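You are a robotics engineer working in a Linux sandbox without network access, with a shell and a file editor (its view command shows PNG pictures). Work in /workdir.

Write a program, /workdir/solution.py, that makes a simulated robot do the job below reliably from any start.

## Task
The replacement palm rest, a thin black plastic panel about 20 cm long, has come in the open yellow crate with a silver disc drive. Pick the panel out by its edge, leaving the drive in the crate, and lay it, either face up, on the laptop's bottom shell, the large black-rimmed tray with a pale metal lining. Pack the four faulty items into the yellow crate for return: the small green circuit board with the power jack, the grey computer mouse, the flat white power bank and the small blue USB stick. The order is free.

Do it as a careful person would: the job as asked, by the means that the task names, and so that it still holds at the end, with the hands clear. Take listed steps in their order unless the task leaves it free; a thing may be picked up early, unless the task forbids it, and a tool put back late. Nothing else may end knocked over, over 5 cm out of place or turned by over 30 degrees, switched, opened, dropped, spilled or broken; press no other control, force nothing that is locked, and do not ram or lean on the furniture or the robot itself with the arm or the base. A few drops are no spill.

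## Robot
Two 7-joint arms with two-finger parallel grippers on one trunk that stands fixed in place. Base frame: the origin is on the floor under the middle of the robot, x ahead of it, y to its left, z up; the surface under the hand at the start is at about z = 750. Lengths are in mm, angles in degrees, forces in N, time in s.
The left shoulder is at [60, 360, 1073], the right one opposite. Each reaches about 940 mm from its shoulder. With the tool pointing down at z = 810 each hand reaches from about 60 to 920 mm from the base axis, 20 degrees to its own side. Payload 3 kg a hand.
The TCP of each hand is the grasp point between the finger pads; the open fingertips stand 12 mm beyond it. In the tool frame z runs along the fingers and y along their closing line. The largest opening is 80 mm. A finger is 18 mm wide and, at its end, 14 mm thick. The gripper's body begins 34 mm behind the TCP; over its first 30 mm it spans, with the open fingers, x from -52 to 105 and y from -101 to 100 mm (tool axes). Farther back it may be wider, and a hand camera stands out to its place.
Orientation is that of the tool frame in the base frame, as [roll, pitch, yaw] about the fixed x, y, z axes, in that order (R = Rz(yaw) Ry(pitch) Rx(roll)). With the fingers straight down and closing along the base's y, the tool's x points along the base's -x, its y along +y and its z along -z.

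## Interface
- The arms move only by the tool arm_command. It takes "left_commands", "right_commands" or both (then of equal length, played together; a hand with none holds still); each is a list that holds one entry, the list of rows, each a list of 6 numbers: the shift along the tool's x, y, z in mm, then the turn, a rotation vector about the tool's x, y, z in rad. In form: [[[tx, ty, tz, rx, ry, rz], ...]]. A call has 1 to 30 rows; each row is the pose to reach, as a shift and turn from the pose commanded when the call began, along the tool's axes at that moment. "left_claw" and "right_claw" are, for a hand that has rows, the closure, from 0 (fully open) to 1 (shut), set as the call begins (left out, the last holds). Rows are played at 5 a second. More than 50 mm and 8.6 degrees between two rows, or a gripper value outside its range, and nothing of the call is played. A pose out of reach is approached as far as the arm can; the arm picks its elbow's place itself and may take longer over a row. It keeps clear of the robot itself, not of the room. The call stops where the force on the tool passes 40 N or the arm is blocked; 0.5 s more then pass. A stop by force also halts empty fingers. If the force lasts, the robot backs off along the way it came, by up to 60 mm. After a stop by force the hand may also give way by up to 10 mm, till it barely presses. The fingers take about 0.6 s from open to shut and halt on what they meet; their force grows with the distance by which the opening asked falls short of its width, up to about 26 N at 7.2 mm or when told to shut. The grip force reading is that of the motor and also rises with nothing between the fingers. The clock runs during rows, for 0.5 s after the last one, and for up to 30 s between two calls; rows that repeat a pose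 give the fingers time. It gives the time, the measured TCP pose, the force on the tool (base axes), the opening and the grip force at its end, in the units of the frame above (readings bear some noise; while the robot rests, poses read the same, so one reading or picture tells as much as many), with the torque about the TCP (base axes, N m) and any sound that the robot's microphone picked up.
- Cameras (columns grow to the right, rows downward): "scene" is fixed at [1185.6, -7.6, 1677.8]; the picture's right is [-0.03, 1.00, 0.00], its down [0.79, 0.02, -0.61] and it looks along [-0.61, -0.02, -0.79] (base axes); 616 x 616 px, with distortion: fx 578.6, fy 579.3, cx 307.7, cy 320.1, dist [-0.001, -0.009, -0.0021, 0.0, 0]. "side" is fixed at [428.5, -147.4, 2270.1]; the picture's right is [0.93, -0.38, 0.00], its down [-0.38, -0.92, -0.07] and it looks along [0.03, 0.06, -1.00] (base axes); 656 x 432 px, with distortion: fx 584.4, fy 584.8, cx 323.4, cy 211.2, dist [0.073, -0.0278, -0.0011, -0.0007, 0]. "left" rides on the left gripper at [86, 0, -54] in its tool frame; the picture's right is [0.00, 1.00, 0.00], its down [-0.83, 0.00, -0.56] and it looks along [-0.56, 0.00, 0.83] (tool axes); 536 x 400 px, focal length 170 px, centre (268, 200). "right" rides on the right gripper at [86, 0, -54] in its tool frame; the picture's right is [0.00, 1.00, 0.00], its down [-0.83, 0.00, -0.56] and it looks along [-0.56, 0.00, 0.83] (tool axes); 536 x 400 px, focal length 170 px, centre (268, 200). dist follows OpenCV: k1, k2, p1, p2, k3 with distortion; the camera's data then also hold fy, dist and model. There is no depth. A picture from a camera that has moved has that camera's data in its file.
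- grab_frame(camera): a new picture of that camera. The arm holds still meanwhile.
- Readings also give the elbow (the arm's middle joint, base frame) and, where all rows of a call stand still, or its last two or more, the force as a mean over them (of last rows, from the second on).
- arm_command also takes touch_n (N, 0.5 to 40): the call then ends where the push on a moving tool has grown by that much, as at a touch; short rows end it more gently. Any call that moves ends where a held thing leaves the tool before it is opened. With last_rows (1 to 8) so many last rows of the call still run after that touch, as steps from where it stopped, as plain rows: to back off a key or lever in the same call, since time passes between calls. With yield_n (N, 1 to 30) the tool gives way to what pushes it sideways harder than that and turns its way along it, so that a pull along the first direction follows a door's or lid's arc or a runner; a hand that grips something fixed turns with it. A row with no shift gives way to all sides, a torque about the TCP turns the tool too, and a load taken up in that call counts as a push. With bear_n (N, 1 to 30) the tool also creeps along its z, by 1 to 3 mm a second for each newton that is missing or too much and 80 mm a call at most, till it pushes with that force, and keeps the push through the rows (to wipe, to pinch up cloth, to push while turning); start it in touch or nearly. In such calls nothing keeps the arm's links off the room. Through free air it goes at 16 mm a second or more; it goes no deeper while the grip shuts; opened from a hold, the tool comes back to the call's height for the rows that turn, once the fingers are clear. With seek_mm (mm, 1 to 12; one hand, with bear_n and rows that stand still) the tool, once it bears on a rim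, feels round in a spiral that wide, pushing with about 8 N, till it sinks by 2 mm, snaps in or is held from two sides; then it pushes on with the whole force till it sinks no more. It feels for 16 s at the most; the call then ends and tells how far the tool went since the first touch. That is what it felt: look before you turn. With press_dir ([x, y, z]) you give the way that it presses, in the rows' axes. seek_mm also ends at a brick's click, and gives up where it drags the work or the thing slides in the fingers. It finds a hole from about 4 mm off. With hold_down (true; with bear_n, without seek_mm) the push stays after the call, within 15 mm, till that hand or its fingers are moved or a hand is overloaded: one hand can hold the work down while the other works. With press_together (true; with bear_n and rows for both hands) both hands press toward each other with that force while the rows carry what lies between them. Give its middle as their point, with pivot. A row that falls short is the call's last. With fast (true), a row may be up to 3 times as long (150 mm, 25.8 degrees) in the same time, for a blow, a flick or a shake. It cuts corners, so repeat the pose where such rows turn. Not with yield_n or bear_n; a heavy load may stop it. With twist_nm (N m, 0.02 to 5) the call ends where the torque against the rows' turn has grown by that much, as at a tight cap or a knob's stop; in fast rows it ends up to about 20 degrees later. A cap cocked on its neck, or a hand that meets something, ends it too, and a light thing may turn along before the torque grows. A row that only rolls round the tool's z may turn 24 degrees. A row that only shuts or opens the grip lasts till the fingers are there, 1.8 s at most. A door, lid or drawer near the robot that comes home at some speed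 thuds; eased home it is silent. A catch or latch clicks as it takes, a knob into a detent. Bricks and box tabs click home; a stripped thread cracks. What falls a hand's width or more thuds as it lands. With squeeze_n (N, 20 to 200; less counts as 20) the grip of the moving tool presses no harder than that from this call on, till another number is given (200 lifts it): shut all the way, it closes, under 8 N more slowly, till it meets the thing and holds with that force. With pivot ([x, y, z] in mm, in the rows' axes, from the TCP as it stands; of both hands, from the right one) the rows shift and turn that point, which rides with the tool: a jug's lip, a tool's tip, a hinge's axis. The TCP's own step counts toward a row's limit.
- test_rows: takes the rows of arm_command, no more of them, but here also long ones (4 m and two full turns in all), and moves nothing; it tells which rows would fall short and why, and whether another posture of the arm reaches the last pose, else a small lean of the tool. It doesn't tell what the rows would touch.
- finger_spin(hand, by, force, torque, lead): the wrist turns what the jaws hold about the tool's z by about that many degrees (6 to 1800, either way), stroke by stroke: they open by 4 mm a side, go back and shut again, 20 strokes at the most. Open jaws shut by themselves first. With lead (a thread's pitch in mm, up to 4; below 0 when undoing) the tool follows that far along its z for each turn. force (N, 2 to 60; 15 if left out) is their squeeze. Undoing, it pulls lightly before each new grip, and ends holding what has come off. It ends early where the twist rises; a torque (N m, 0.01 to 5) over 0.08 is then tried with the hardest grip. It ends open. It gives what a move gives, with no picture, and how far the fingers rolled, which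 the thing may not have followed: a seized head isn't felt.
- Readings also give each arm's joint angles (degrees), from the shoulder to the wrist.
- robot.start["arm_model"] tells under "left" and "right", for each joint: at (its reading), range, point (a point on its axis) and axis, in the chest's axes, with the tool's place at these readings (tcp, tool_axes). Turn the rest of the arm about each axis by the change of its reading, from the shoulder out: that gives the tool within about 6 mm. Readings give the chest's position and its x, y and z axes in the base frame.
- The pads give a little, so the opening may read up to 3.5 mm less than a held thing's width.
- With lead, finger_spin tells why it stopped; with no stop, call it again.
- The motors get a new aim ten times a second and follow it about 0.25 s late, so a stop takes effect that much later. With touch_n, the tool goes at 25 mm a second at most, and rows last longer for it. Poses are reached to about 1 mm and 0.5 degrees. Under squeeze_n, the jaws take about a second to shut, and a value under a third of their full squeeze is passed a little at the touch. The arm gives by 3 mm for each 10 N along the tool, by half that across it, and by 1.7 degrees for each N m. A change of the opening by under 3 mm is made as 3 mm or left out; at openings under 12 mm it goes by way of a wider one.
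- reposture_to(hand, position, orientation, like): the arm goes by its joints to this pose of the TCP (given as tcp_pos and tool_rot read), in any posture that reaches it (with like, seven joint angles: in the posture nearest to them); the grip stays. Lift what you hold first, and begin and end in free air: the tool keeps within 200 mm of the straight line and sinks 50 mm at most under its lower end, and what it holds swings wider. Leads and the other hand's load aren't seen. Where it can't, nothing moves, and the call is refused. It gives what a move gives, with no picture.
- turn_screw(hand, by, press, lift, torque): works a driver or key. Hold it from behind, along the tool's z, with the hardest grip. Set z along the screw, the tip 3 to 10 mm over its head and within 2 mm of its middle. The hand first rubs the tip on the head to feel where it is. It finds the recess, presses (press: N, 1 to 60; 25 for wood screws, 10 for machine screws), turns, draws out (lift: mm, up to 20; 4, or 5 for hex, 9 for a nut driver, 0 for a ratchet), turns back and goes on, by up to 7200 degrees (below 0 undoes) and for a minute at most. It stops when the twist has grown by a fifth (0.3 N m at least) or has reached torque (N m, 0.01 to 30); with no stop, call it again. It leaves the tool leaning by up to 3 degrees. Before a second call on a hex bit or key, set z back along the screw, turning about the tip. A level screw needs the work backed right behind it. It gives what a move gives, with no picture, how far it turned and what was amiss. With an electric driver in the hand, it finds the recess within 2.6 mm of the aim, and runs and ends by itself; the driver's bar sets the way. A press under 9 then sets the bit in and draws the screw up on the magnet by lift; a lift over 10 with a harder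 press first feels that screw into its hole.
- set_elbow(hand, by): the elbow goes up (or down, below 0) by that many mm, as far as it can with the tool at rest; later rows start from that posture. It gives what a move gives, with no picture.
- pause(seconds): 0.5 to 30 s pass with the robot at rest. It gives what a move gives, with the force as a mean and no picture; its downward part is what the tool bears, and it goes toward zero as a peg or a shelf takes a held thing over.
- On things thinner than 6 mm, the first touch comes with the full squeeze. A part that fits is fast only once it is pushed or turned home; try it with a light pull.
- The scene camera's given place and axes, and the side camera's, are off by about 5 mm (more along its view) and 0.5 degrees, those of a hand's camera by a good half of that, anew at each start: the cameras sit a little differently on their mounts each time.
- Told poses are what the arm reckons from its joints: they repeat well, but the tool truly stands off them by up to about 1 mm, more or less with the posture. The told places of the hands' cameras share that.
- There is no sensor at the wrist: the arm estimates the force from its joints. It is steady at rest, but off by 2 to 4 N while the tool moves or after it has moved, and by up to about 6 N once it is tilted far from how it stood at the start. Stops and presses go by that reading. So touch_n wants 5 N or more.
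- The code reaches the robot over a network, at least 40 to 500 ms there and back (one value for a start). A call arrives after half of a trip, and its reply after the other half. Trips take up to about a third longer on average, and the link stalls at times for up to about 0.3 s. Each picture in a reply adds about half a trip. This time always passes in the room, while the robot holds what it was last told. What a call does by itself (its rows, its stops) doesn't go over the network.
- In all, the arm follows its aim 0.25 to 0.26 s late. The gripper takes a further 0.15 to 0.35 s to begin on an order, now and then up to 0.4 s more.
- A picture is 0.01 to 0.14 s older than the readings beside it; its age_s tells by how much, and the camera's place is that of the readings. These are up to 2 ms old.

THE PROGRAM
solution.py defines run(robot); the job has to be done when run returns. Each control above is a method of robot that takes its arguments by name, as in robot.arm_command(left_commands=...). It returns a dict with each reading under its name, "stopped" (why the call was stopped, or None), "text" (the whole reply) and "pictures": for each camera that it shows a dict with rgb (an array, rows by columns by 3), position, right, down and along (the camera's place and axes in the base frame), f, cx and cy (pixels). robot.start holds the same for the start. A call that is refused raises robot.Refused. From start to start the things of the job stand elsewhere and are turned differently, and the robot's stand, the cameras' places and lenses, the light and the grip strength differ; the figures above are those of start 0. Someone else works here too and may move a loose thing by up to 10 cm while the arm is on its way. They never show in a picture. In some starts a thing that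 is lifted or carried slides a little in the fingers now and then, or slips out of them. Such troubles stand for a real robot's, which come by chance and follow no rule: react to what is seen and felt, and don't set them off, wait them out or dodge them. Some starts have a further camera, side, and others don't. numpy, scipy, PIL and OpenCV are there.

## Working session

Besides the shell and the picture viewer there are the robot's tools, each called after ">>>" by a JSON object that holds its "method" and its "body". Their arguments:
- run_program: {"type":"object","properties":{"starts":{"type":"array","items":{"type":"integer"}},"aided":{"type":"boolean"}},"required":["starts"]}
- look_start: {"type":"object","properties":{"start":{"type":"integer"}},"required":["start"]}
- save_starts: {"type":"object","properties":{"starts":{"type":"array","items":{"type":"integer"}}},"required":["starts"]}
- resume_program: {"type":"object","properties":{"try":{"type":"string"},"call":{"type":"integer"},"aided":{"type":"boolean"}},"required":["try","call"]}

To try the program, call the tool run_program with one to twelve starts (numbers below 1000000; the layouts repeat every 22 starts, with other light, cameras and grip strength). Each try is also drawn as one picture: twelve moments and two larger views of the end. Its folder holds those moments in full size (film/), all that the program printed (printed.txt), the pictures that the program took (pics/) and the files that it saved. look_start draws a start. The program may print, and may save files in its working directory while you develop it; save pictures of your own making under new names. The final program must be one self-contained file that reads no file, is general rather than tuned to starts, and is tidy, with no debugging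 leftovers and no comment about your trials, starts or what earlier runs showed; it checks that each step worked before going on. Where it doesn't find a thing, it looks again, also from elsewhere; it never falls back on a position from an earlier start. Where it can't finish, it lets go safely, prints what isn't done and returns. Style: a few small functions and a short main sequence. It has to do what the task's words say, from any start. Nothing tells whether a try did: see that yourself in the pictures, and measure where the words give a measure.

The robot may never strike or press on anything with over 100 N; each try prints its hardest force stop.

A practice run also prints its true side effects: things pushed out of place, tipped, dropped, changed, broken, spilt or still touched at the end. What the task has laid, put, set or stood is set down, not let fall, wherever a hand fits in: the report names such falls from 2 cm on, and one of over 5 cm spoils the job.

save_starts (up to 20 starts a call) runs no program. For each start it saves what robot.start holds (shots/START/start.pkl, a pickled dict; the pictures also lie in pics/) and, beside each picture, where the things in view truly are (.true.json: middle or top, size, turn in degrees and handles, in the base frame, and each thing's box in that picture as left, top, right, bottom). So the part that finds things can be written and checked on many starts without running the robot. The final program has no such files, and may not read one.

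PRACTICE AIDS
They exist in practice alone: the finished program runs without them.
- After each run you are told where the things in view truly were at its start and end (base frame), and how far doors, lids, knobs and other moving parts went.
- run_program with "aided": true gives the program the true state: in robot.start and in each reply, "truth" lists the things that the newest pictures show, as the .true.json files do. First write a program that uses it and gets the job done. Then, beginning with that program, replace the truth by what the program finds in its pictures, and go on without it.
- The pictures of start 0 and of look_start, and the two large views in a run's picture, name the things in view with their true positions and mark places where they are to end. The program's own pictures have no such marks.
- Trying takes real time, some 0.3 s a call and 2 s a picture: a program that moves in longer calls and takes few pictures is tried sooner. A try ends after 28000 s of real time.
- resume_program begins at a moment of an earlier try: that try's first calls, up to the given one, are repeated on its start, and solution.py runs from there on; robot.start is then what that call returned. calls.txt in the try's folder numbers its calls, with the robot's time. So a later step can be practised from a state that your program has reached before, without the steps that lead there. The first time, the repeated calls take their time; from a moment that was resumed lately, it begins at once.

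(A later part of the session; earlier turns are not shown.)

```bash
cd /workdir; cat src/a_geom.py src/d_flat.py; grep -n "CRATE_" src/c_find.py | head -20; cat dev/t14.py
```

```text
"""Lay the palm rest on the laptop shell and pack the four faulty items into the crate.

Lengths are in mm and angles in degrees, in the robot's base frame unless stated otherwise.
A pose is a 4 x 4 matrix; the geometry works on single poses and on arrays of them alike.
"""
import contextlib
import functools
import itertools
from dataclasses import dataclass, field, replace

import cv2
import numpy as np
from numpy.linalg import inv, norm
from scipy import ndimage
from scipy.spatial.transform import Rotation

X, Y, Z = np.eye(3)
TABLE = 750.0


class Setback(Exception):
    """A step did not work."""


class NoWay(Setback):
    """Neither arm can do a step as things stand."""


class Slip(Setback):
    """A thing has left the fingers."""


# ---------------------------------------------------------------- geometry

def unit(v):
    return v / norm(v, axis=-1, keepdims=True)


def grid(*axes):
    return np.stack(np.meshgrid(*axes, indexing='ij'), -1).astype(float)


def combinations(*axes):
    """All combinations of the given values, as one array for each of them."""
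    return grid(*axes).reshape(-1, len(axes)).T


def turn(axis, angle):
    vectors = np.radians(angle)[..., None] * axis
    return Rotation.from_rotvec(vectors.reshape(-1, 3)).as_matrix().reshape(*vectors.shape, 3)


def pose(position=(0, 0, 0), axes=np.eye(3)):
    T = np.zeros((*np.broadcast_shapes(np.shape(position)[:-1], np.shape(axes)[:-2]), 4, 4))
    T[..., :3, :3], T[..., :3, 3], T[..., 3, 3] = axes, position, 1
    return T


def shift(x=0, y=0, z=0):
    return pose(np.stack(np.broadcast_arrays(x, y, z), -1))


def spin(axis, angle):
    return pose(axes=turn(axis, angle))


def raised(T, height):
    """The pose moved straight up to that height, unless it is there already."""
    return shift(z=np.maximum(height - T[..., 2, 3], 0)) @ T


def apply(T, points):
    points = np.asarray(points, float)
    return points @ T[..., :3, :3].swapaxes(-1, -2) + (T[:3, 3] if T.ndim == 2 else T[..., None, :3, 3])


def nudge(step):
    """The pose of a shift and a rotation vector, six numbers in mm and degrees."""
    return pose(step[..., :3], turn(step[..., 3:], 1))


def offset(A, B):
    """The shift and rotation vector that lead from A to B, in A's axes."""
    D = inv(A) @ B
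    turns = Rotation.from_matrix(D[..., :3, :3].reshape(-1, 3, 3)).as_rotvec(degrees=True)
    return np.concatenate([D[..., :3, 3], turns.reshape(D.shape[:-2] + (3,))], -1)


def blend(A, B, count):
    """That many even steps from A to B, along a new axis."""
    return A[..., None, :, :] @ nudge(offset(A, B)[..., None, :] * np.arange(1, count + 1)[:, None] / count)


def path_through(keys, step, angle):
    """The poses on the way through the key poses, at most step mm and angle degrees apart."""
    legs = [keys[0][None]]
    for A, B in zip(keys, keys[1:]):
        legs.append(blend(A, B, int(max(norm(offset(A, B).reshape(2, 3), axis=1) / [step, angle])) + 1))
    return np.concatenate(legs)


def block(low, high, frame=np.eye(4)):
    """A solid between two corners in a frame: the pose of its middle, and its half sizes."""
    return frame @ pose(np.add(low, high) / 2), abs(np.subtract(high, low)) / 2


def clearance(poses, parts, solids):
    """For each pose of a body made of blocks along its axes, its least gap to the solids (by separating axes)."""
    middles, halves = np.array([T[:3, 3] for T, _ in parts]), np.array([half for _, half in parts])
    back, least = inv(poses), np.full(poses.shape[:-2], 50.0)
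    for T, half in solids:
        beyond = abs(apply(inv(T), poses[..., :3, 3])) - half
        near = norm(beyond.clip(0), axis=-1) < norm(abs(middles) + halves, axis=1).max() + least
        local = back[near] @ T
        sides = local[:, :3, :3].swapaxes(1, 2)
        crossed = np.cross(np.eye(3)[:, None], sides[:, None]).reshape(-1, 9, 3)
        axes = unit(np.concatenate([0 * sides + np.eye(3), sides, crossed], 1) + 1e-9)
        gaps = abs(axes @ (local[:, :3, 3:] - middles.T)) - abs(axes) @ halves.T - abs(axes @ local[:, :3, :3]) @ half[:, None]
        least[near] = np.minimum(least[near], gaps.max(1).min(1))
    return least

# ---------------------------------------------------------------- finding flat things

@dataclass(frozen=True)
class Shape:
    """A thing as seen from above: a rounded rectangle (x along its length) at some level, and its colour."""
    name: str
    length: float
    width: float
    height: float
    radius: float
    level: float
    sure: float
    colour: object
    plug: float = 0

    def solid(self, place):
        reach = self.length / 2 + self.plug
        return block([-reach, -self.width / 2, 0], [reach, self.width / 2, self.height], place)


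STICK = Shape('USB stick', 46, 18, 9, 3, 8, 0.47, lambda v: (abs(v.hue - 222) < 20) & (v.sat > 0.18), plug=12)
BOARD = Shape('circuit board', 60, 40, 15, 2, 11, 0.35, lambda v: (abs(v.hue - 145) < 35) & (v.sat > 0.18))
BANK = Shape('power bank', 140, 68, 16, 9, 12, 0.7, lambda v: (v.sat < 0.07) * np.clip(v.light * 4 - 2.2, 0, 1))
MOUSE = Shape('mouse', 110, 60, 38, 28, 16, 0.33, lambda v: (abs(v.hue - 205) < 40) & (abs(v.sat - 0.08) < 0.06) & (abs(v.light - 0.66) < 0.24))
SHELL = Shape('shell', 335, 235, 35, 4, 33, 0.4, lambda v: (v.sat < 0.25) & (v.light < 0.9) & (v.dark | (abs(v.hue - 65) < 30) & (v.sat > 0.05)))
DRIVE = Shape('drive', 128, 126, 13, 1, 13, 0.3, lambda v: ~v.dark & ~v.yellow)
PALM_REST = Shape('panel', 202, 177, 9, 6, 9, 0.4, lambda v: v.black)
ITEMS = (STICK, BOARD, BANK, MOUSE)
ON_ITS_SIDE = {STICK: replace(STICK, width=9, height=18, level=14), MOUSE: replace(MOUSE, width=34, height=62, radius=16, level=30)}


def plane_maps(views, shape, cells):
    """On a plane's cells: edge directions (as doubled angles, so that their sign drops out) and the shape's colour."""
    sums, weight, size = 0, 1e-3, norm(cells[1, 0] - cells[0, 0])
    for view in views:
        rgb = cv2.GaussianBlur(view.sample(np.sqrt(view.rgb), cells), None, max(1.5 / size, 0.6))
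        down, across = np.gradient(rgb, size, axis=(0, 1))
        doubled = np.dstack([(down ** 2 - across ** 2).sum(2), 2 * (down * across).sum(2)])
        power = (down ** 2 + across ** 2).sum(2)
        clear = cv2.erode(view.sample(view.clear, cells), np.ones((5, 5)))
        rays = cells - view.eye
        trust = clear * (abs(unit(rays) @ unit(np.cross(cells[1, 0] - cells[0, 0], cells[0, 1] - cells[0, 0]))) * 400 / norm(rays, axis=2)) ** 3
        faint = 0.002 if shape is BANK else 0.012
        sums = sums + trust[..., None] * np.dstack([doubled / (power + faint ** 2)[..., None], view.sample(shape.colour(view), cells)])
        weight = weight + trust
    return np.float32(sums / weight[..., None])


def templates(shape, angle, size):
    """The shape, turned by angle, on cells of the given size: its outline's doubled normals, and its area."""
    half = int(np.hypot(shape.length, shape.width) / 2 / size) + 3
    local = size * grid(*[np.arange(-half, half + 1)] * 2) @ turn(Z, angle)[:2, :2]
    beyond = abs(local) - [shape.length / 2 - shape.radius, shape.width / 2 - shape.radius]
    distance = norm(beyond.clip(0), axis=2) + beyond.max(2).clip(None, 0) - shape.radius
    down, across = np.gradient(distance, size)
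    line, area = np.exp(-0.5 * (distance / max(0.6 * size, 1.2)) ** 2), distance < -2
    return np.float32(np.dstack([down ** 2 - across ** 2, 2 * down * across]) * (line / line.sum())[..., None]), np.float32(area / area.sum())


def match_shape(views, shape, plane, span, size, angles, allowed=None):
    """The best place for the shape within span of a plane's origin; gives its pose on the plane and a score up to 1."""
    margin = int(np.hypot(shape.length, shape.width) / 2 / size) + 3
    axes = [size * np.arange(-int(half / size) - margin, int(half / size) + margin + 1) for half in span]
    cells = grid(*axes, [0])[:, :, 0]
    maps = plane_maps(views, shape, apply(plane, cells + shape.level * Z))
    cells, best = cells[margin:-margin, margin:-margin], (None, -1)
    mask = 1 if allowed is None else allowed(apply(plane, cells))
    for angle in angles:
        line, area = templates(shape, angle, size)
        edge = cv2.matchTemplate(np.ascontiguousarray(maps[..., :2]), line, cv2.TM_CCORR)
        score = mask * edge.clip(0) * cv2.matchTemplate(np.ascontiguousarray(maps[..., 2]), area, cv2.TM_CCORR).clip(0, 0.8) / 0.8
        if score.max() > best[1]:
            best = plane @ pose(cells[np.unravel_index(score.argmax(), score.shape)], turn(Z, angle)), score.max()
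    return best


def find_shape(views, shape, plane, span, allowed=None, angles=range(0, 180, 5)):
    rough, _ = match_shape(views, shape, plane, span, 2.0 if shape.length < 100 else 3.0, angles, allowed)
    return match_shape(views, shape, rough, (8, 8), 1.0, np.arange(-5, 5.1, 1))


def find_lying(views, shape, plane, span, allowed=None):
    """The likeliest place of a thing that lies flat or on its side; with the score and the shape that it has there."""
    lies = [shape, ON_ITS_SIDE[shape]] if shape in ON_ITS_SIDE else [shape]
    find = find_flat_panel if shape is PALM_REST else find_shape
    return max(((*find(views, lie, plane, span, allowed), lie) for lie in lies), key=lambda found: found[1])


def find_flat_panel(views, shape, plane, span, allowed):
    """The best place near a plane's origin, on the bench or on the shell, for a black frame with a window; and its score."""
    best, around = (None, -1), 3 * grid(*[np.arange(-50, 51)] * 2)
    cells = grid(*[np.arange(-half - 150, half + 151, 3) for half in span], [0])[:, :, 0]
    for floor in (plane, shift(z=29) @ plane):
        black = np.ascontiguousarray(plane_maps(views, shape, apply(floor, cells + shape.level * Z))[..., 2])
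        places = cells[50:-50, 50:-50]
        for angle in range(0, 180, 3):
            local = abs(around @ turn(Z, angle)[:2, :2])
            window, hole, plate, edge, margin = (np.all(local < half, 2) for half in ([21, 28], [27, 35], [96, 83], [102, 89], [114, 101]))
            within, frame, outside = (cv2.matchTemplate(black, np.float32(part / part.sum()), cv2.TM_CCORR) for part in (window, plate & ~hole, margin & ~edge))
            score = allowed(apply(floor, places)) * frame ** 3 * (1 - 0.5 * within) * (1 - 0.5 * outside)
            if score.max() > best[1]:
                best = floor @ pose(places[np.unravel_index(score.argmax(), score.shape)], turn(Z, angle)), score.max()
    return best
5:CRATE_X, CRATE_Y, CRATE_RIM, CRATE_FRONT, CRATE_FLOOR = 75.0, 117.5, 125.0, 66.0, 4.0
6:CRATE_CORNERS = np.vstack([grid([-71.5, 71.5], [-115, 115], [0]).reshape(-1, 3),
7:                           grid([-73.5, 73.5], [-116.3, 116.3], [CRATE_RIM]).reshape(-1, 3)])
8:CRATE_INSIDE = 70.5
9:CRATE_SHADE = np.array([0.86, 0.84, 0.8])
10:CRATE_WALLS = [([CRATE_INSIDE, -CRATE_Y, 0], [CRATE_X, CRATE_Y, CRATE_RIM]), ([-CRATE_INSIDE, -CRATE_Y, 0], [-CRATE_X, CRATE_Y, CRATE_RIM]),
11:               ([-CRATE_X, 109, 0], [CRATE_X, CRATE_Y, CRATE_RIM]), ([-CRATE_X, -CRATE_Y, 0], [CRATE_X, -113, CRATE_FRONT + 8])]
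31:    for axis, place, top in ((0, -CRATE_X, CRATE_RIM), (0, CRATE_X, CRATE_RIM), (1, CRATE_Y, CRATE_RIM), (1, -CRATE_Y, CRATE_FRONT)):
34:        meets = (far > 0) & (abs(hit[..., 1 - axis]) < (CRATE_Y, CRATE_X)[axis]) & (abs(hit[..., 2] - top / 2) < top / 2)
107:    ends = CRATE_CORNERS[silhouette(view, apply(T, CRATE_CORNERS))]
109:    ends[in_front & np.all(ends[..., 2] > 0, 1)] *= [0.8, 1, CRATE_FRONT / CRATE_RIM]
140:    return abs(clearance(panels, PANEL, [block(low, high, crate) for low, high in CRATE_WALLS]))
151:    height = np.where(flat, CRATE_RIM + 2, np.where(quarter % 2, PANEL_X, PANEL_Y) * np.sin(np.radians(tilt)) + 4)
178:        return fit[1] - 0.7 * np.clip(min(abs(lowest - 2), abs(lowest - CRATE_RIM)) - 5, 0, 15) - np.clip(gap_to_crate(crate, fit[0][None])[0] - 8, 0, 15)
184:    if abs(panel[2, 2]) > 0.996 and abs(middle[2] - TABLE - CRATE_RIM - 4.5) < 7:
186:        panel = pose([*middle[:2], TABLE + CRATE_RIM + 4.5], level) @ pose(-4.5 * Z)
from off import *
for s in (map(int,sys.argv[1:]) if sys.argv[1:] else range(44,66)):
    t,sc,arms=setup(s)
    if s%22 not in (1,10,15,16,19): sc.places.pop(DRIVE,None); sc.packed[DRIVE]=DRIVE.solid(shift(z=4))
    print('layout',s%22)
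    for sh in ITEMS:
        t0=time.time(); paths,costs,widths=pack_paths(sc,sh); t1=time.time()
        W=best_ways(arms,paths,costs,sc.solids())
        if not W: print('  ',sh.name,'NONE',min(costs),'drag',len(best_ways(arms,*drag_paths(sc,sh),sc.solids()))); continue
        c,n,arm=W[0]; q=None; P=paths[n]; g=inv(sc.places[sh])@P[8]
        o='   %-9s %.0f/%.0f/%.0f w%d grip x %3.0f pitch %3.0f %s t %.1f %.1f'%(sh.name[:7]+' '+arm.name[0],c,costs[n],min(costs),widths[n],(inv(g)[0,3]),np.degrees(np.arcsin(g[2,0])),'R' if q is not None else ' ',t1-t0,time.time()-t1)
        L=inv(sc.crate)@P[-1]; I=L@inv(g)
        o+=' | turn %3.0f tool %s pitch %.0f tilt %.0f'%(norm(offset(P[8],P[-1])[3:]),L[:3,3].round(),np.degrees(np.arcsin(L[2,0])),np.degrees(np.arccos(min(1,I[2,2]))))
        o+=' room %.0f'%min(clearance(path_through(P[11:26],5,2),hand(widths[n]),sc.solids(but=sh)).min(),clearance(path_through(P[11:26],5,2)@inv(g),[sh.solid(np.eye(4))],sc.solids(but=sh)).min())
        lv=level_under(apply(I,grid([-1,0,1],[-1,0,1],[0]).reshape(-1,3)*sh.solid(I)[1]),sc.packed.values()).max()
        sc.packed[sh]=sh.solid(shift(*I[:2,3],lv)@spin(Z,np.degrees(np.arctan2(I[1,0],I[0,0]))))
        print(o,flush=True); del sc.places[sh]
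```

```bash
cd /workdir; cat src/b_view.py src/c_find.py
```

```text
# ---------------------------------------------------------------- pictures

def edge_of(profile):
    """Where a row of brightness values falls most steeply, to a fraction of a pixel."""
    fall = -np.diff(ndimage.gaussian_filter1d(profile, 0.7))
    i = np.argmax(fall[1:-1]) + 1
    return i + 0.5 + 0.5 * (fall[i - 1] - fall[i + 1]) / min(fall[i - 1] - 2 * fall[i] + fall[i + 1], -1e-6)


def camera_mount(pictures):
    """How a hand's camera sits off its told place, from where it shows the open fingers' black pads."""
    grey = np.max([picture['rgb'] for picture in pictures], 0).mean(2)
    inner, top = [], []
    for half in (grey[:, 267::-1], grey[:, 268:]):
        column = 45 + int(edge_of(half[255:266, 45:85].mean(0)))
        top.append(228 + edge_of(half[228:266, column + 8:column + 18].mean(1)))
        inner.append(45.5 + edge_of(half[round(top[-1]) + 11:round(top[-1]) + 17, 45:85].mean(0)))
    forward = 106 * (1 - 64.2 / np.mean(inner))
    mount = np.array([(inner[0] - inner[1]) * (106 - forward) / 340,
                      28.5 - (np.mean(top) - 199.5) * (97 - forward) / 170, forward, 0, 0, (top[0] - top[1]) / 3])
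    return mount if np.all(abs(mount) < [10, 10, 18, 1, 1, 1.2]) else np.zeros(6)


class View:
    """A picture from a hand camera, with its place and its colours relative to the white bench mat, or to that in some shade."""

    def __init__(self, picture, mount, shade=1):
        self.focal, self.centre = picture['f'], np.array([picture['cx'], picture['cy']]) - 0.5
        axes = np.column_stack([picture[k] for k in ('right', 'down', 'along')])
        self.pose = pose(picture['position'], axes) @ nudge(mount)
        self.eye = self.pose[:3, 3]
        rgb = np.asarray(picture['rgb'], np.float32)
        self.clear = np.ones(rgb.shape[:2], np.float32)
        self.clear[314:] = self.clear[238:, 140:212] = self.clear[238:, 324:396] = 0
        self.clear[270:, 70:212] = self.clear[270:, 324:466] = 0
        flat = (grid(*map(np.arange, rgb.shape[:2]))[..., ::-1] - self.centre) / self.focal
        self.rays = np.dstack([flat, np.ones(rgb.shape[:2])]) @ self.pose[:3, :3].T
        self.ground = self.eye + self.rays * (TABLE - self.eye[2]) / np.minimum(self.rays[..., 2:], -1e-3)
        on_bench = (abs(self.ground[..., 0] - 650) < 450) & (abs(self.ground[..., 1]) < 600) & (self.clear > 0)
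        pale = rgb[on_bench & (rgb.min(2) > 0.7 * rgb.max(2))]
        low, high = np.percentile(pale.sum(1), [60, 92])
        self.rgb = rgb / np.float32(shade * pale[(pale.sum(1) >= low) & (pale.sum(1) <= high)].mean(0))
        self.hue, self.sat, self.light = cv2.split(cv2.cvtColor(cv2.GaussianBlur(self.rgb, None, 0.6), cv2.COLOR_RGB2HSV))
        self.yellow = (abs(self.hue - 45) < 9) & (self.sat > 0.4) & (self.light > 0.15)
        self.dark = (self.light < 0.42) & (self.sat * self.light < 0.08)
        self.black = (self.light < 0.7) & (self.sat * self.light < 0.08) & (ndimage.gaussian_filter(self.rgb @ [0, 1, -1], 1) < 0.015)
        self.grey = (self.light < 0.85) & (self.sat < 0.35) | self.dark
        rimmed = ndimage.binary_fill_holes(cv2.morphologyEx(self.dark.astype(np.uint8), cv2.MORPH_CLOSE, np.ones((13, 13))))
        self.framed = rimmed & (self.sat < 0.2) | self.dark

    def project(self, points):
        local = (points - self.eye) @ self.pose[:3, :3]
        return self.centre + self.focal * local[..., :2] / np.maximum(local[..., 2:], 1e-3)

    def sample(self, image, points):
        pixels = np.clip(self.project(points), -9, 9999).astype(np.float32)
        rows = pixels.reshape(len(pixels), -1, 2)
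        values = cv2.remap(np.asarray(image, np.float32), rows, None, cv2.INTER_LINEAR)
        return values.reshape(pixels.shape[:-1] + image.shape[2:])


# ---------------------------------------------------------------- finding the crate and the panel

# Crate axes: x across, y toward the back wall, origin under its middle on the bench.
CRATE_X, CRATE_Y, CRATE_RIM, CRATE_FRONT, CRATE_FLOOR = 75.0, 117.5, 125.0, 66.0, 4.0
CRATE_CORNERS = np.vstack([grid([-71.5, 71.5], [-115, 115], [0]).reshape(-1, 3),
                           grid([-73.5, 73.5], [-116.3, 116.3], [CRATE_RIM]).reshape(-1, 3)])
CRATE_INSIDE = 70.5
CRATE_SHADE = np.array([0.86, 0.84, 0.8])
CRATE_WALLS = [([CRATE_INSIDE, -CRATE_Y, 0], [CRATE_X, CRATE_Y, CRATE_RIM]), ([-CRATE_INSIDE, -CRATE_Y, 0], [-CRATE_X, CRATE_Y, CRATE_RIM]),
               ([-CRATE_X, 109, 0], [CRATE_X, CRATE_Y, CRATE_RIM]), ([-CRATE_X, -CRATE_Y, 0], [CRATE_X, -113, CRATE_FRONT + 8])]
# Panel axes: origin in the middle of the plain face; the other face has lips along -x and +y.
PANEL_X, PANEL_Y, PANEL_THICK, PANEL_LIP = 88.5, 101.3, 9.0, 13.0
PANEL_OUTLINE = np.array([[PANEL_X, -PANEL_Y], [PANEL_X, PANEL_Y], [-46, PANEL_Y], [-PANEL_X, 70], [-PANEL_X, -PANEL_Y]])
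PANEL_CORNERS = np.vstack([np.c_[PANEL_OUTLINE, [0] * 5], np.c_[PANEL_OUTLINE, [PANEL_THICK] + [PANEL_LIP] * 4]])
PANEL = [block([-PANEL_X, -PANEL_Y, 0], [PANEL_X, 70, PANEL_THICK]), block([-46, 70, 0], [PANEL_X, PANEL_Y, PANEL_THICK]),
         block([-67, 70, 0], [-46, 86, PANEL_THICK])]
PANEL_LIP_EDGES = np.array([[[85, 94.5, 12], [-45, 94.5, 12]], [[-77.5, 30, 12], [-77.5, -100, 12]]])
PANEL_WINDOW = np.array([[37, -35, 5], [37, 13, 5], [-27, 13, 5], [-27, -35, 5]])[[[0, 1], [1, 2], [2, 3], [3, 0]]]


def border(start, end, outward, count, width=0):
    """Points along an edge, each with the way out of the body and the width of a strip of other colour inside it."""
    return np.c_[np.linspace(start, end, count), np.tile([*unit(np.array(outward, float)), width], (count, 1))]


def crate_depth(crate, view):
    """For each pixel, the depth at which its ray first meets a wall of the crate."""
    start, rays = apply(inv(crate), view.eye), view.rays @ crate[:3, :3]
    depth = np.full(rays.shape[:2], 1e4)
    for axis, place, top in ((0, -CRATE_X, CRATE_RIM), (0, CRATE_X, CRATE_RIM), (1, CRATE_Y, CRATE_RIM), (1, -CRATE_Y, CRATE_FRONT)):
        far = (place - start[axis]) / (rays[..., axis] + 1e-9)
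        hit = start + far[..., None] * rays
        meets = (far > 0) & (abs(hit[..., 1 - axis]) < (CRATE_Y, CRATE_X)[axis]) & (abs(hit[..., 2] - top / 2) < top / 2)
        depth = np.where(meets, np.minimum(far, depth), depth)
    return depth


def border_scores(views, layers, borders, places, turns, reach):
    """For many poses, how well a body's colour lies just inside its borders and the background just outside."""
    axes = turns.as_matrix().transpose(0, 2, 1)
    inner, outer = (places[:, None] + (borders[:, :3] + borders[:, 3:6] * step) @ axes for step in (-reach - borders[:, 6:], reach))
    scores = 0
    for view, layer in zip(views, layers):
        body, _, gap, depth = view.sample(layer, inner).transpose(2, 0, 1)
        seen = (inner - view.eye) @ view.pose[:3, 2] < depth
        scores = scores + (seen * (body * view.sample(layer[..., 1], outer) - gap)).mean(1) / len(views)
    lowest = (places[:, 2:] + axes[..., 2] @ borders[:, :3].T).min(1)
    return scores - 0.01 * np.maximum(TABLE - 2 - lowest, 0)


def likely_poses(views, layers, borders, poses, spread, tribes=6, start=1.0):
    """Breed the best of many guessed poses, in several tribes; gives each tribe's best, the very best first."""
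    random, layers = np.random.default_rng(0), [np.float32(layer) for layer in layers]
    places, turns = poses[:, :3, 3], Rotation.from_matrix(poses[:, :3, :3])
    for scale in np.geomspace(start, 0.12, int(12 * start)):
        scores = border_scores(views, layers, borders, places, turns, 2 + 22 * scale).reshape(tribes, -1)
        best = np.argsort(-scores)[:, :int(5 + 20 * scale)] + np.arange(tribes)[:, None] * scores.shape[1]
        found = [pose(places[i], turns[i].as_matrix()) for i in best[np.argsort(-scores.max(1)), 0]]
        parents = best[:, np.arange(250) % best.shape[1]].ravel()
        steps = random.normal(size=(tribes, 250, 6)) * spread * scale
        steps[:, :best.shape[1]] = 0
        steps = steps.reshape(-1, 6)
        places, turns = places[parents] + steps[:, :3], Rotation.from_rotvec(steps[:, 3:], degrees=True) * turns[parents]
    return found


def silhouette(view, corners):
    """The edges that bound a convex body in a view, as pairs of corners."""
    hull = cv2.convexHull(view.project(corners).astype(np.float32), returnPoints=False)[:, 0]
    return np.c_[hull, np.roll(hull, -1)]


def edge_steps(view, image, ends, reach):
    """Along straight edges: points, their normals in the picture, and how far off and how strongly the image changes."""
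    share = (np.arange(14)[:, None] + 0.5) / 14
    points = (ends[:, :1] * (1 - share) + ends[:, 1:] * share).reshape(-1, 3)
    side = np.repeat(view.project(ends[:, 1]) - view.project(ends[:, 0]), 14, 0)
    normals = unit(side @ [[0, -1], [1, 0]] + 1e-9)
    steps = np.arange(-reach - 1, reach + 1.1, 0.25)
    probes = (view.project(points)[:, None] + steps[:, None] * normals[:, None]).astype(np.float32)
    values = cv2.remap(image, probes, None, cv2.INTER_LINEAR)
    change = norm(values[:, 8:, 1:] - values[:, :-8, 1:], axis=2)
    peak = np.maximum(change - 0.7 * change.max(1, keepdims=True), 0) + 1e-9
    strength = np.clip(change.max(1) / 0.2 - 0.3, 0, 1) * (values[..., 0].min(1) > 0.9)
    return points, normals, peak @ steps[4:-4] / peak.sum(1), strength * np.minimum(norm(side, axis=1) / 70, 1)


def fit_edges(views, images, depths, edges, T, free):
    """Move a body until its edges lie on those in the images; gives the pose and how much edge then fits per view."""
    moves = np.eye(6)[free]
    for reach in (4, 3, 2, 2, 1.5, 1.5):
        slopes, gaps, weights, nudged = [], [], [], [T @ nudge(move) @ inv(T) for move in moves]
        for view, image, depth in zip(views, images, depths):
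            points, normals, gap, strength = edge_steps(view, image, apply(T, edges(view, T)), reach)
            shifts = view.project(np.array([apply(N, points) for N in nudged])) - view.project(points)
            slopes.append((shifts * normals).sum(2).T)
            gaps.append(gap)
            weights.append(strength * ((points - view.eye) @ view.pose[:3, 2] < view.sample(depth, points)))
        slope, gap, weight = map(np.concatenate, (slopes, gaps, weights))
        weight = weight / (1 + (gap / reach) ** 2) ** 2
        T = T @ nudge(np.linalg.solve(slope.T * weight @ slope + 0.05 * np.eye(len(free)), slope.T * weight @ gap) @ moves)
    return T, weight.sum() / len(views)


def crate_edges(view, T):
    ends = CRATE_CORNERS[silhouette(view, apply(T, CRATE_CORNERS))]
    in_front = np.all(ends[..., 1] < 0, 1)
    ends[in_front & np.all(ends[..., 2] > 0, 1)] *= [0.8, 1, CRATE_FRONT / CRATE_RIM]
    return ends[~in_front | np.any(ends[..., 2] > 0, 1)]


def panel_edges(window, view, T):
    ends = np.vstack([PANEL_CORNERS[silhouette(view, apply(T, PANEL_CORNERS))], *window[:, None]])
    facing = unit(apply(inv(T), view.eye))[2] > 0.4
    return np.vstack([ends, PANEL_LIP_EDGES]) if facing else ends


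def fit_crate(views, guess):
    images = [np.dstack([view.clear, 1.5 * np.clip((view.rgb[..., 1] - view.rgb[..., 2]) / view.light.clip(0.1), 0, 0.6)]) for view in views]
    depths = [1e4 * cv2.erode(np.float32(~view.framed), np.ones((5, 5))) for view in views]
    return fit_edges(views, images, depths, crate_edges, guess, [0, 1, 5])


def find_crate(views):
    """The pose and support of the open box whose outline parts yellow from the background in all views."""
    borders = [border([-50, 116, 125], [50, 116, 125], Y + Z, 6), border([-50, 115, 0], [50, 115, 0], Y - Z, 4),
               border([-50, -115, 66], [50, -115, 66], Z - Y, 6)]
    for s in (-1, 1):
        borders += [border([73 * s, -95, 125], [73 * s, 95, 125], s * X + Z, 9), border([72 * s, -95, 0], [72 * s, 95, 0], s * X - Z, 5),
                    border([72 * s, 115, 25], [72 * s, 115, 100], s * X + Y, 3), border([72 * s, -115, 20], [72 * s, -115, 55], s * X - Y, 2)]
    layers = [np.dstack([view.yellow, ~(view.yellow | view.dark), 0.3 * ~(view.yellow | view.framed), 1e4 * view.clear]) * view.clear[..., None] for view in views]
    random = np.random.default_rng(0)
    poses = pose(random.uniform([200, -400, TABLE], [750, 400, TABLE], (9000, 3)), turn(Z, random.uniform(0, 360, 9000)))
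    guesses = likely_poses(views, layers, np.vstack(borders), poses, [14, 14, 0, 0, 0, 10])
    return max((fit_crate(views, guess @ spin(Z, half)) for guess in guesses[:3] for half in (0, 180)), key=lambda fit: fit[1])


def gap_to_crate(crate, panels):
    return abs(clearance(panels, PANEL, [block(low, high, crate) for low, high in CRATE_WALLS]))


def resting_poses(crate, count=60000):
    """Random poses of the panel: lying on the crate's rim, or standing on an edge and leaning on a wall."""
    random = np.random.default_rng(0)
    flat = random.random(count) < 0.05
    tilt, quarter = np.where(flat, 0, random.uniform(35, 90, count)), random.integers(4, size=count)
    yaw = np.where(flat, random.uniform(0, 360, count), 90 * random.integers(4, size=count) + random.normal(0, 12, count))
    turns = Rotation.from_euler('ZXZ', np.c_[yaw, tilt, 90 * quarter], degrees=True)
    turns = turns * Rotation.from_euler('x', 180 * random.integers(2, size=count), degrees=True)
    height = np.where(flat, CRATE_RIM + 2, np.where(quarter % 2, PANEL_X, PANEL_Y) * np.sin(np.radians(tilt)) + 4)
    places = np.c_[random.uniform(-140, 140, count), random.uniform(-160, 160, count), height]
    poses = crate @ pose(places, turns.as_matrix())
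    return poses[np.sort(np.argsort(gap_to_crate(crate, poses))[:count // 4])]


def fit_panel(views, layers, poses, window, merit):
    """From many guesses, the pose and support of the thin plate whose outline parts black from the background in all views."""
    borders = np.vstack([border([88, -82, 5], [88, 82, 5], X, 9), border([-70, -101, 5], [70, -101, 5], -Y, 8),
                         border([-40, 101, 5], [70, 101, 5], Y, 7, 7), border([-88, -82, 5], [-88, 60, 5], -X, 8, 10),
                         border([-75, 80, 5], [-58, 92, 5], Y - X, 2, 8), *(border(A, B, np.cross(Z, B - A), 6)[1:-1] for A, B in window)])
    images, depths = [np.dstack([view.clear, np.sqrt(view.rgb)]) for view in views], [np.float32(layer[..., 3]) for layer in layers]
    edges = functools.partial(panel_edges, window)
    guesses = likely_poses(views, layers, borders, poses, [8, 8, 6, 5, 5, 7])
    fits = [fit_edges(views, images, depths, edges, guess, range(6)) for guess in guesses]
    for _ in range(2):
        best = max(fits, key=merit)[0]
        twins = np.array([best @ pose(5 * Z) @ spin(Z, yaw) @ spin(X, flip) @ pose(-5 * Z) for yaw in (0, 90, 180, 270) for flip in (0, 180)])
        bred = likely_poses(views, layers, borders, twins, [6, 6, 6, 3, 3, 3], 8, 0.5)
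        fits += [fit_edges(views, images, depths, edges, guess, range(6)) for guess in [*twins, *bred, *best @ shift([-8, 8, 0, 0], [0, 0, -8, 8])]]
    return max(fits, key=merit)


def find_panel(views, crate):
    """The pose and support of the panel on, in or at the crate."""
    def merit(fit):
        lowest = apply(fit[0], PANEL_CORNERS)[:, 2].min() - TABLE
        return fit[1] - 0.7 * np.clip(min(abs(lowest - 2), abs(lowest - CRATE_RIM)) - 5, 0, 15) - np.clip(gap_to_crate(crate, fit[0][None])[0] - 8, 0, 15)

    layers = [np.dstack([0.4 * view.framed + 0.6 * view.dark, ~view.framed, 0.5 * ~(view.framed | view.grey), crate_depth(crate, view)])
              * view.clear[..., None] for view in views]
    panel, support = fit_panel(views, layers, resting_poses(crate), PANEL_WINDOW[:0], merit)
    middle = apply(panel, 4.5 * Z)
    if abs(panel[2, 2]) > 0.996 and abs(middle[2] - TABLE - CRATE_RIM - 4.5) < 7:
        level = Rotation.align_vectors([np.sign(panel[2, 2]) * Z], [panel[:3, 2]])[0].as_matrix() @ panel[:3, :3]
        panel = pose([*middle[:2], TABLE + CRATE_RIM + 4.5], level) @ pose(-4.5 * Z)
    return panel, support


def find_fallen_panel(views, crate, spot):
    """The pose and support of the panel that lies near a spot, flat or tilted on other things."""
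    random = np.random.default_rng(0)
    places = random.uniform([-60, -60, TABLE], [60, 60, TABLE + 90], (12000, 3)) + [*spot, 0]
    angles = np.c_[random.uniform(0, 360, 12000), random.normal(0, 18, (12000, 2)) + random.integers(2, size=(12000, 1)) * [0, 180]]
    layers = [np.dstack([view.black, ~view.black, 0.5 * ~view.black, crate_depth(crate, view)]) * view.clear[..., None] for view in views]
    return fit_panel(views, layers, pose(places, Rotation.from_euler('ZYX', angles, degrees=True).as_matrix()), PANEL_WINDOW, lambda fit: fit[1])
```

```bash
cd /workdir; cat src/f_panel.py; cat dev/hook.py
```

```text
# ---------------------------------------------------------------- what is known of the bench

@dataclass
class Scene:
    """Where things were last seen: the crate, the panel and the drive on that; flat things by their shape;
    and what is in or beside the crate, as solids in its frame."""
    crate: np.ndarray = None
    panel: np.ndarray = None
    drive: np.ndarray = None
    places: dict = field(default_factory=dict)
    packed: dict = field(default_factory=dict)
    beside: list = field(default_factory=list)
    panel_taken: bool = False

    def walls(self):
        return [block(low, high, self.crate) for low, high in CRATE_WALLS + self.beside]

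    def solids(self, but=None):
        return [BENCH, *self.walls(), *(shape.solid(T) for shape, T in self.places.items() if shape is not but)]

    def clutter(self):
        """The part of the bench level with the shell, where tools and parts stand about."""
        return [block([T[0, 3] - 165, -1500, TABLE], [1500, 1500, TABLE + 47]) for shape, T in self.places.items() if shape is SHELL]

    def gap(self, points):
        """How far each point is from the crate's walls, as seen from above."""
        return np.min([norm((abs(apply(inv(T), points)) - half)[..., :2].clip(0), axis=-1) for T, half in self.walls()], 0)

    def in_crate(self, points):
        return np.all(abs(apply(inv(self.crate), points))[..., :2] < [CRATE_X, CRATE_Y], -1)

    def outside(self, points):
        return ~self.in_crate(points)

    def panel_is_laid(self):
        return abs(self.panel[2, 2]) > 0.98 and np.all(abs(offset(self.places[SHELL], self.panel)[:3]) < [62, 35, 60])


# ---------------------------------------------------------------- the panel

# A frame on each edge of the panel, x pointing out and z out of the lipped face; then the same from the plain face.
# Along the first stands a row of clips, which the drive can't slide over.
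EDGES = spin(Z, 90.0 * np.arange(4)) @ shift([PANEL_X, PANEL_Y] * 2)
EDGES = np.concatenate([EDGES, EDGES @ shift(z=PANEL_THICK) @ spin(X, 180)])
# Across the crate, height and tilt of the panel's lower edge, as the drive is eased down the far wall to the floor.
RAMP = np.array([(59, 150, 0), (59, 120, 8), (59, 100, 14), (58, 86, 20), (54, 60, 33), (49, 35, 46), (42, 10, 56), (0, 7, 70), (-40, 7, 80), (-40, 150, 80)])
# The same for first shoving the foot of a drive that already stands in the crate to the far wall.
SHOVE = (50, 7, 52)
# The strips between the panel's window and its edges that the fingers can span: direction, middle and width.
STRIPS = [(0, 63, -11, 51), (180, 58, 11, 61), (270, 68, 5, 66)]
PANEL_OPENING, SHELL_FLOOR, CARRY = 32, 22, 1100
SHELL_PARTS = [([-168, -118, 0], [168, 118, SHELL_FLOOR]), *(([x, -118, 0], [x + 6, 118, 35]) for x in (-168, 162)),
               *(([-168, y, 0], [168, y + 6, 35]) for y in (-118, 112))]


def ramp(crate, edge, wall, keys=RAMP, swing=0):
    """The panel's poses on the ramp; with a swing it starts out turned toward one end of the crate, to spare the arm's reach."""
    across, height, tilt = keys.T
    skew = np.interp(tilt, [0, 25], [swing, 0])
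    foot = shift(across - 1.5 * abs(skew), -swing * (edge % 2), height + 0.6 * abs(skew)) @ spin(Z, skew) @ spin(Y, tilt)
    return crate @ spin(Z, wall) @ foot @ inv(EDGES[edge])


def way_out(keys, edge):
    """The last of the ramp's poses; over the lipped edge the panel leaves corner last, to pass the drive's eject button."""
    if edge % 4 != 1:
        return [*keys]
    corner = pose([*PANEL_OUTLINE[2], 0])
    askew = shift(6) @ corner @ spin(Z, -14) @ inv(corner)
    return [*keys[:-1], shift(z=30) @ keys[-2] @ askew, keys[-1] @ askew]


def panel_routes(scene):
    """Ways to take the panel away and leave the drive: each as the panel's key poses and a cost."""
    crate, panel = scene.crate, scene.panel
    edges = inv(crate) @ panel @ EDGES
    upward = np.nonzero(edges[:, 2, 2] > 0)[0]
    if abs(panel[2, 2]) > 0.9:
        if scene.drive is None:
            return [([panel, shift(z=60) @ panel], 0)]
        routes = []
        for edge, wall, swing, lift in itertools.product(upward[upward > 0], (0, 180), (0, -18, 18), (22, 70, 120)):
            keys, lifted = way_out(ramp(crate, edge, wall, swing=swing), edge), shift(z=lift) @ panel
            cost = 0.08 * lift + 0.03 * norm(offset(panel, keys[0])[3:]) + (3, 6, 3, 0)[edge % 4] + 0.4 * abs(swing)
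            if clearance(path_through(keys, 20, 6), PANEL, scene.walls()).min() > 2:
                routes.append(([panel, lifted, raised(keys[0], lifted[2, 3]), *keys], cost))
        return routes
    edge = upward[edges[upward, 2, 3].argmin()]
    foot, wall = edges[edge, :3, 3], 180 * (edges[edge, 0, 0] < 0)
    if scene.in_crate(apply(crate, foot)):
        keys = RAMP[-2:].copy() if scene.drive is None else np.vstack([SHOVE, RAMP[-3:]])
        keys[:, 1] = keys[:, 1].clip(foot[2])
        return [([panel, shift(z=3) @ panel, *way_out(ramp(crate, edge, wall, keys), edge)], 0)]
    slope = -(crate @ edges[edge])[:3, 0]
    return [([panel, pose(10 * unit(slope + Z)) @ panel, pose(160 / slope[2] * slope) @ panel], 0)]


def panel_grips():
    """Pinches all round the panel's edge, as tool poses in its frame, and their costs."""
    edge, along, angle, depth, roll = combinations(range(4), np.arange(-90, 91, 15), np.arange(-60, 61, 10), [11, 20], [-90, 90])
    grips = EDGES[edge.astype(int)] @ shift(-depth, along, PANEL_THICK / 2) @ spin(Z, angle) @ spin(Y, -90) @ spin(Z, roll)
    pads = np.float32(apply(grips, [[-8, 0, -2], [8, 0, -2], [0, 0, 10]])[..., :2])
    inside = np.array([[cv2.pointPolygonTest(np.float32(PANEL_OUTLINE), point, True) for point in pad] for pad in pads]).min(1)
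    good = (inside > 3) & (clearance(grips, hand(PANEL_OPENING), PANEL) > 5)
    return grips[good], (0.06 * abs(along) + 0.08 * abs(angle) + 0.5 * (9 - inside).clip(0) + 0.3 * (depth - 11))[good]


def panel_paths(scene, grips):
    """Tool paths that come down beside the panel, pinch it and take it away, with their costs and the numbers of their grips."""
    near = scene.panel @ grips @ shift(z=-40)
    inward = np.concatenate([raised(near, HIGH)[:, None], blend(raised(near, HIGH), near, 8), blend(near, scene.panel @ grips, 3)], 1)
    load = [] if scene.drive is None else [DRIVE.solid(scene.drive)]
    way_in = clearance(inward, hand(PANEL_OPENING - 4), scene.solids() + load).min(1)
    paths, costs, holds = [], [], []
    for keys, cost in panel_routes(scene):
        outward, room = path_through(keys, 25, 8)[None] @ grips[:, None], way_in.copy()
        for poses in outward.swapaxes(0, 1)[::-1]:
            free = room > 2
            room[free] = np.minimum(room[free], clearance(poses[free], hand(PANEL_THICK), scene.solids()))
        for n in np.nonzero(room > 2)[0]:
            paths.append(np.concatenate([inward[n], outward[n]]))
            costs.append(cost + 1.5 * (10 - min(room[n], 10)))
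            holds.append(n)
    return paths, costs, holds


def lay_paths(scene, grip):
    """Tool paths that stand the panel's far edge on the shell, lower its near edge on the open lower finger
    and draw that out, ever steeper; and their costs."""
    far = (EDGES[:4, :3, 0] @ grip[:3, 2]).argmax()
    face, yaw, aside, tilt, skew = combinations([0, 4], [0, 90, 180, 270], [0, -45, 45], [30, 40], [0, -25, 25])
    depth, held = 2 * (PANEL_X, PANEL_Y)[far % 2], inv(EDGES[far + face.astype(int)]) @ grip
    foot, down = scene.places[SHELL] @ shift(aside, 0, SHELL_FLOOR) @ spin(Z, yaw) @ shift(depth / 2 - 4), -np.sign(held[:, 2, 1])
    standing, tip = foot @ spin(Y, tilt) @ held, shift(0, 40 * down, 12)
    low, out = (foot @ shift(under - depth, held[:, 1, 3].clip(-70, 70), 25) @ spin(Z, skew) @ spin(Y, 90 + pitch) @ spin(Z, -90 * down)
                for under, pitch in ((18, 55), (-22, 78)))
    way_down = np.concatenate([raised(standing, CARRY)[:, None], blend(raised(standing, CARRY), standing, 10)], 1)
    release = np.concatenate([blend(standing @ tip, low, 8), blend(low, out, 4), blend(out, shift(z=70) @ out, 2)], 1) @ inv(tip)[:, None]
    room = np.minimum(clearance(way_down, hand(PANEL_THICK), scene.solids()).min(1), clearance(release, hand(80), scene.solids(but=SHELL)).min(1))
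    costs = 0.22 * abs(aside) + 0.3 * (tilt - 30) + 2 * (yaw % 180 > 0) + 0.15 * abs(skew) + (15 - room).clip(0)
    return np.concatenate([way_down, release], 1), np.where(room > 3, costs, np.inf)


def take_panel(arms, scene):
    """Pinch the panel's edge so that it can be laid down later, and take it away from the crate and the drive; gives the arm and its grip."""
    @functools.cache
    def laying(arm, hold):
        ways = best_ways([arm], *lay_paths(scene, grips[hold]), scene.solids())
        return max(ways[0][0] - 10, 0) if ways else np.inf

    grips, grip_costs = panel_grips()
    paths, costs, holds = panel_paths(scene, grips)
    arm, n = approach(arms, paths, costs + grip_costs[holds], scene.solids(), lambda arm, n: laying(arm, holds[n]))
    path, arm.way_back = paths[n], None
    arm.grip(PANEL_OPENING)
    arm.follow([path[7]])
    if arm.feel(path[8:12:3]):
        raise Setback('something is in the way to the panel')
    if not 5 < arm.grip(0) < 16:
        raise Setback('the fingers missed the panel')
    scene.panel_taken = True
    arm.follow(path[12:], 13, 2.5)
    return arm, grips[holds[n]]


def lay_panel(arm, scene, grip):
    paths, costs = lay_paths(scene, grip)
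    path = paths[approach([arm], paths, costs, scene.solids())[1]]
    arm.follow([shift(z=45) @ path[10]])
    arm.feel([shift(z=-4) @ path[10]])
    if arm.width < 5:
        raise Slip('the panel slipped out')
    arm.grip(80)
    arm.follow(path[11:], 8, 3)


def shift_paths(scene):
    """Tool paths that take the lying panel by a strip between its edge and its window and lay it in the middle of the shell;
    with their costs and the strip's width."""
    shell, face = scene.places[SHELL], np.sign(scene.panel[2, 2])
    solids = scene.solids(but=SHELL) + [block(low, high, shell) for low, high in SHELL_PARTS]
    paths, costs, widths = [], [], []
    for (side, out, along, width), roll, pitch, yaw in itertools.product(STRIPS, (90, 270), (-15, 0, 15, 30, 42), (0, 180)):
        grip = shift(out, along * face, 7 * abs(np.sin(np.radians(pitch))) - 3) @ spin(Z, roll) @ DOWN @ spin(Y, pitch) @ shift(z=-12)
        start = scene.panel @ shift(z=PANEL_THICK / 2) @ spin(Z, side) @ spin(X, 90 - 90 * face) @ grip
        end, near = shell @ shift(z=SHELL_FLOOR + 2) @ spin(Z, yaw) @ grip, pose(35 * face * scene.panel[:3, 2]) @ start
        keys = np.array([raised(near, HOVER), near, start, shift(z=100) @ start, shift(z=130) @ end, shift(z=30) @ end, end])
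        paths.append(np.concatenate([keys[:1], *blend(keys[:-1], keys[1:], 6)]))
        room = clearance(paths[-1][:-6], hand(80), solids).min()
        costs.append(0.3 * width + 0.15 * abs(pitch) - 3 * min(room, 6) if room > -5 else np.inf)
        widths.append(width)
    return paths, costs, widths


def shift_panel(arms, scene):
    paths, costs, widths = shift_paths(scene)
    arm, n = approach(arms, paths, costs, scene.solids())
    _, near, start, *carry, end = paths[n][::6]
    arm.follow([near])
    arm.feel([start])
    arm.way_back = paths[n][:11:-1]
    if abs(arm.grip(0) - widths[n]) > 8:
        raise Setback('the fingers missed the panel')
    arm.follow(carry, 20, 5)
    arm.feel([end])
    arm.grip(min(arm.width + 16, 80))
    arm.follow([shift(z=40) @ arm.pose, raised(arm.pose, HOVER)], 20)
    arm.grip(80)


def prop_drive(arms, scene):
    """Where the drive leans on the panel outside the crate, push its foot in so far that the crate's wall will hold it up."""
    x, y, _ = apply(inv(scene.crate), scene.drive[:3, 3])
    wall = scene.crate @ shift(np.sign(x) * CRATE_X, y) @ spin(Z, 180 * (x > 0))
    lean = np.array([20, 15, 10])
    starts, ends = (wall @ shift(-out, 0, 7) @ DOWN @ spin(Y, -lean) @ shift(z=-12) for out in (135, 72))
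    tops = raised(starts, HOVER + 50)
    scene.beside = [([np.sign(x) * CRATE_X, y - 75, 0], [np.sign(x) * (CRATE_X + 65), y + 75, CRATE_RIM - 10])]
    arm, n = approach(arms, np.concatenate([tops[:, None], blend(tops, starts, 9), blend(starts, ends, 3)], 1), 3 * (20 - lean), scene.solids())
    arm.grip(0)
    arm.follow([shift(z=25) @ starts[n]])
    arm.feel([starts[n]])
    arm.feel([ends[n]])
    arm.follow([starts[n], tops[n]], 20)
    arm.grip(80)


# ======== development hook
import time as _time, pickle as _pickle, traceback as _tb
np.set_printoptions(precision=1, suppress=True, linewidth=200)
_L = open('log.txt', 'w'); _T0 = _time.time(); _S = {'truth': {}, 'n': 0, 'time': 0, 'pic': 0}
def log(*a): print('%6.1f %4.0f #%d' % (_S['time'], _time.time() - _T0, _S['n']), *a, file=_L, flush=True)
def _p(T): return np.r_[T[:3, 3], Rotation.from_matrix(T[:3, :3]).as_euler('xyz', degrees=True)]
_N = {'USB stick': 'usb stick', 'circuit board': 'power jack board', 'power bank': 'power bank', 'mouse': 'computer mouse', 'shell': 'laptop bottom shell', 'drive': 'disc drive'}
def _tr(n):
    t = _S['truth'].get(n); return t and (t['centre'], t.get('yaw'), t.get('tilt'))
def _inhand(o, h):
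    T = pose(np.array(o[h + '_tcp_pos']), Rotation.from_euler('xyz', o[h + '_tool_rot'], degrees=True).as_matrix())
    if o[h + '_finger_force'] < 8 or o[h + '_gripper_width'] < 3: _S[h] = None; return
    c = [(norm(np.subtract(t['centre'], T[:3, 3])), t) for t in o.get('truth', []) if t['name'] in ('palm rest', 'usb stick', 'power jack board', 'power bank', 'computer mouse')]
    if not c: return
    t = min(c, key=lambda x: x[0])[1]; r = apply(inv(T), t['centre'])
    if _S.get(h) is None or norm(r - _S[h]) > 2.5: log('      INHAND', t['name'], r, 'tilt', t['tilt']); _S[h] = r
class _Rob:
    def __init__(s, r): s.r = r; s.start = r.start; s.Refused = r.Refused; s.see(r.start)
    def see(s, o):
        for t in o.get('truth', []) or []:
            old = _S['truth'].get(t['name'])
            if old and 'centre' in t and norm(np.subtract(old['centre'], t['centre'])) > 2.5 and (t['centre'][2] < 905 or 'drive' in t['name']): log('      truth moved', t['name'], old['centre'], '->', t['centre'], t.get('yaw'), t.get('tilt'))
            if old and 'drive' in t['name'] and abs(old.get('now', 0) - t.get('now', 0)) > 0.3: log('      TRAY', t['name'], t['now'])
            _S['truth'][t['name']] = t
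    def __getattr__(s, name):
        def f(**k):
            try: o = getattr(s.r, name)(**k)
            except s.r.Refused as e: log('    REFUSED', name, str(e)[:200]); raise
            _S['n'] += 1; _S['time'] = o.get('time', _S['time']); s.see(o)
            h = k.get('hand') or ('left' if 'left_commands' in k else 'right')
            if name in ('arm_command', 'reposture_to'):
                log('     ', name[:3], h[0], len(k.get(h + '_commands', [[]])[0]), np.array(o[h + '_tcp_pos']), np.array(o[h + '_tool_rot']).round(), 'w', o[h + '_gripper_width'], 'F', o[h + '_contact_force'], 'q', np.array(o[h + '_joint angles']).round().astype(int), 'like %s' % np.round(k['like']) if 'like' in k else '', o['stopped'] or '')
                _inhand(o, h)
            elif name == 'grab_frame': _S['pic'] += 1
            else: log('     ', name, k)
            return o
        return f
def _wrap(name, show):
    g = globals(); f = g[name]
    def w(*a, **k):
        r = f(*a, **k); log(name, show(a, r)); return r
    g[name] = w
_wrap('find_crate', lambda a, r: (_p(r[0]), round(r[1], 1), _tr('parts bin')))
_wrap('find_panel', lambda a, r: (_p(r[0] @ shift(z=6.5)), round(r[1], 1), _tr('palm rest')))
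_wrap('find_shape', lambda a, r: (a[1].name, _p(r[0])[[0, 1, 2, 5]], round(float(r[1]), 2), _tr(_N.get(a[1].name, 'palm rest')), 'pic', _S['pic']))
_wrap('find_flat_panel', lambda a, r: (_p(r[0])[[0, 1, 2, 5]], round(float(r[1]), 2), _tr('palm rest'), 'pic', _S['pic']))
_wrap('find_fallen_panel', lambda a, r: (_p(r[0] @ shift(z=6.5)), round(r[1], 1), _tr('palm rest'), 'pic', _S['pic']))
_wrap('see_packed', lambda a, r: (a[2].name, r))
_wrap('take_panel', lambda a, r: (r[1][:2, 3], r[1][:2, 2]))
_wrap('pick', lambda a, r: (r[0].name, a[2].width, offset(a[1].places[a[2]] @ DOWN, r[0].pose)))
_wrap('camera_mount', lambda a, r: r)
_wrap('best_ways', lambda a, r: (len(a[1]), len(r), r and (round(r[0][0], 1), round(float(a[2][r[0][1]]), 1), r[0][2].name)))
_fc = fit_crate
def fit_crate(v, g):
    r = _fc(v, g)
    if len(v) == 1: log('fit_crate', offset(g, r[0]), round(r[1], 1), _p(r[0])[[0, 1, 5]], _tr('parts bin'))
    return r
_print = print
def print(*a, **k):
    if 'file' not in k: log('PRINT', *a)
    _print(*a, **k)
_run = run
def run(robot):
    try: _run(_Rob(robot))
    except Exception: log(_tb.format_exc()); _print(_tb.format_exc()[-600:])
    _print('sim %.0f s, real %.0f s' % (_S['time'], _time.time() - _T0))
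```

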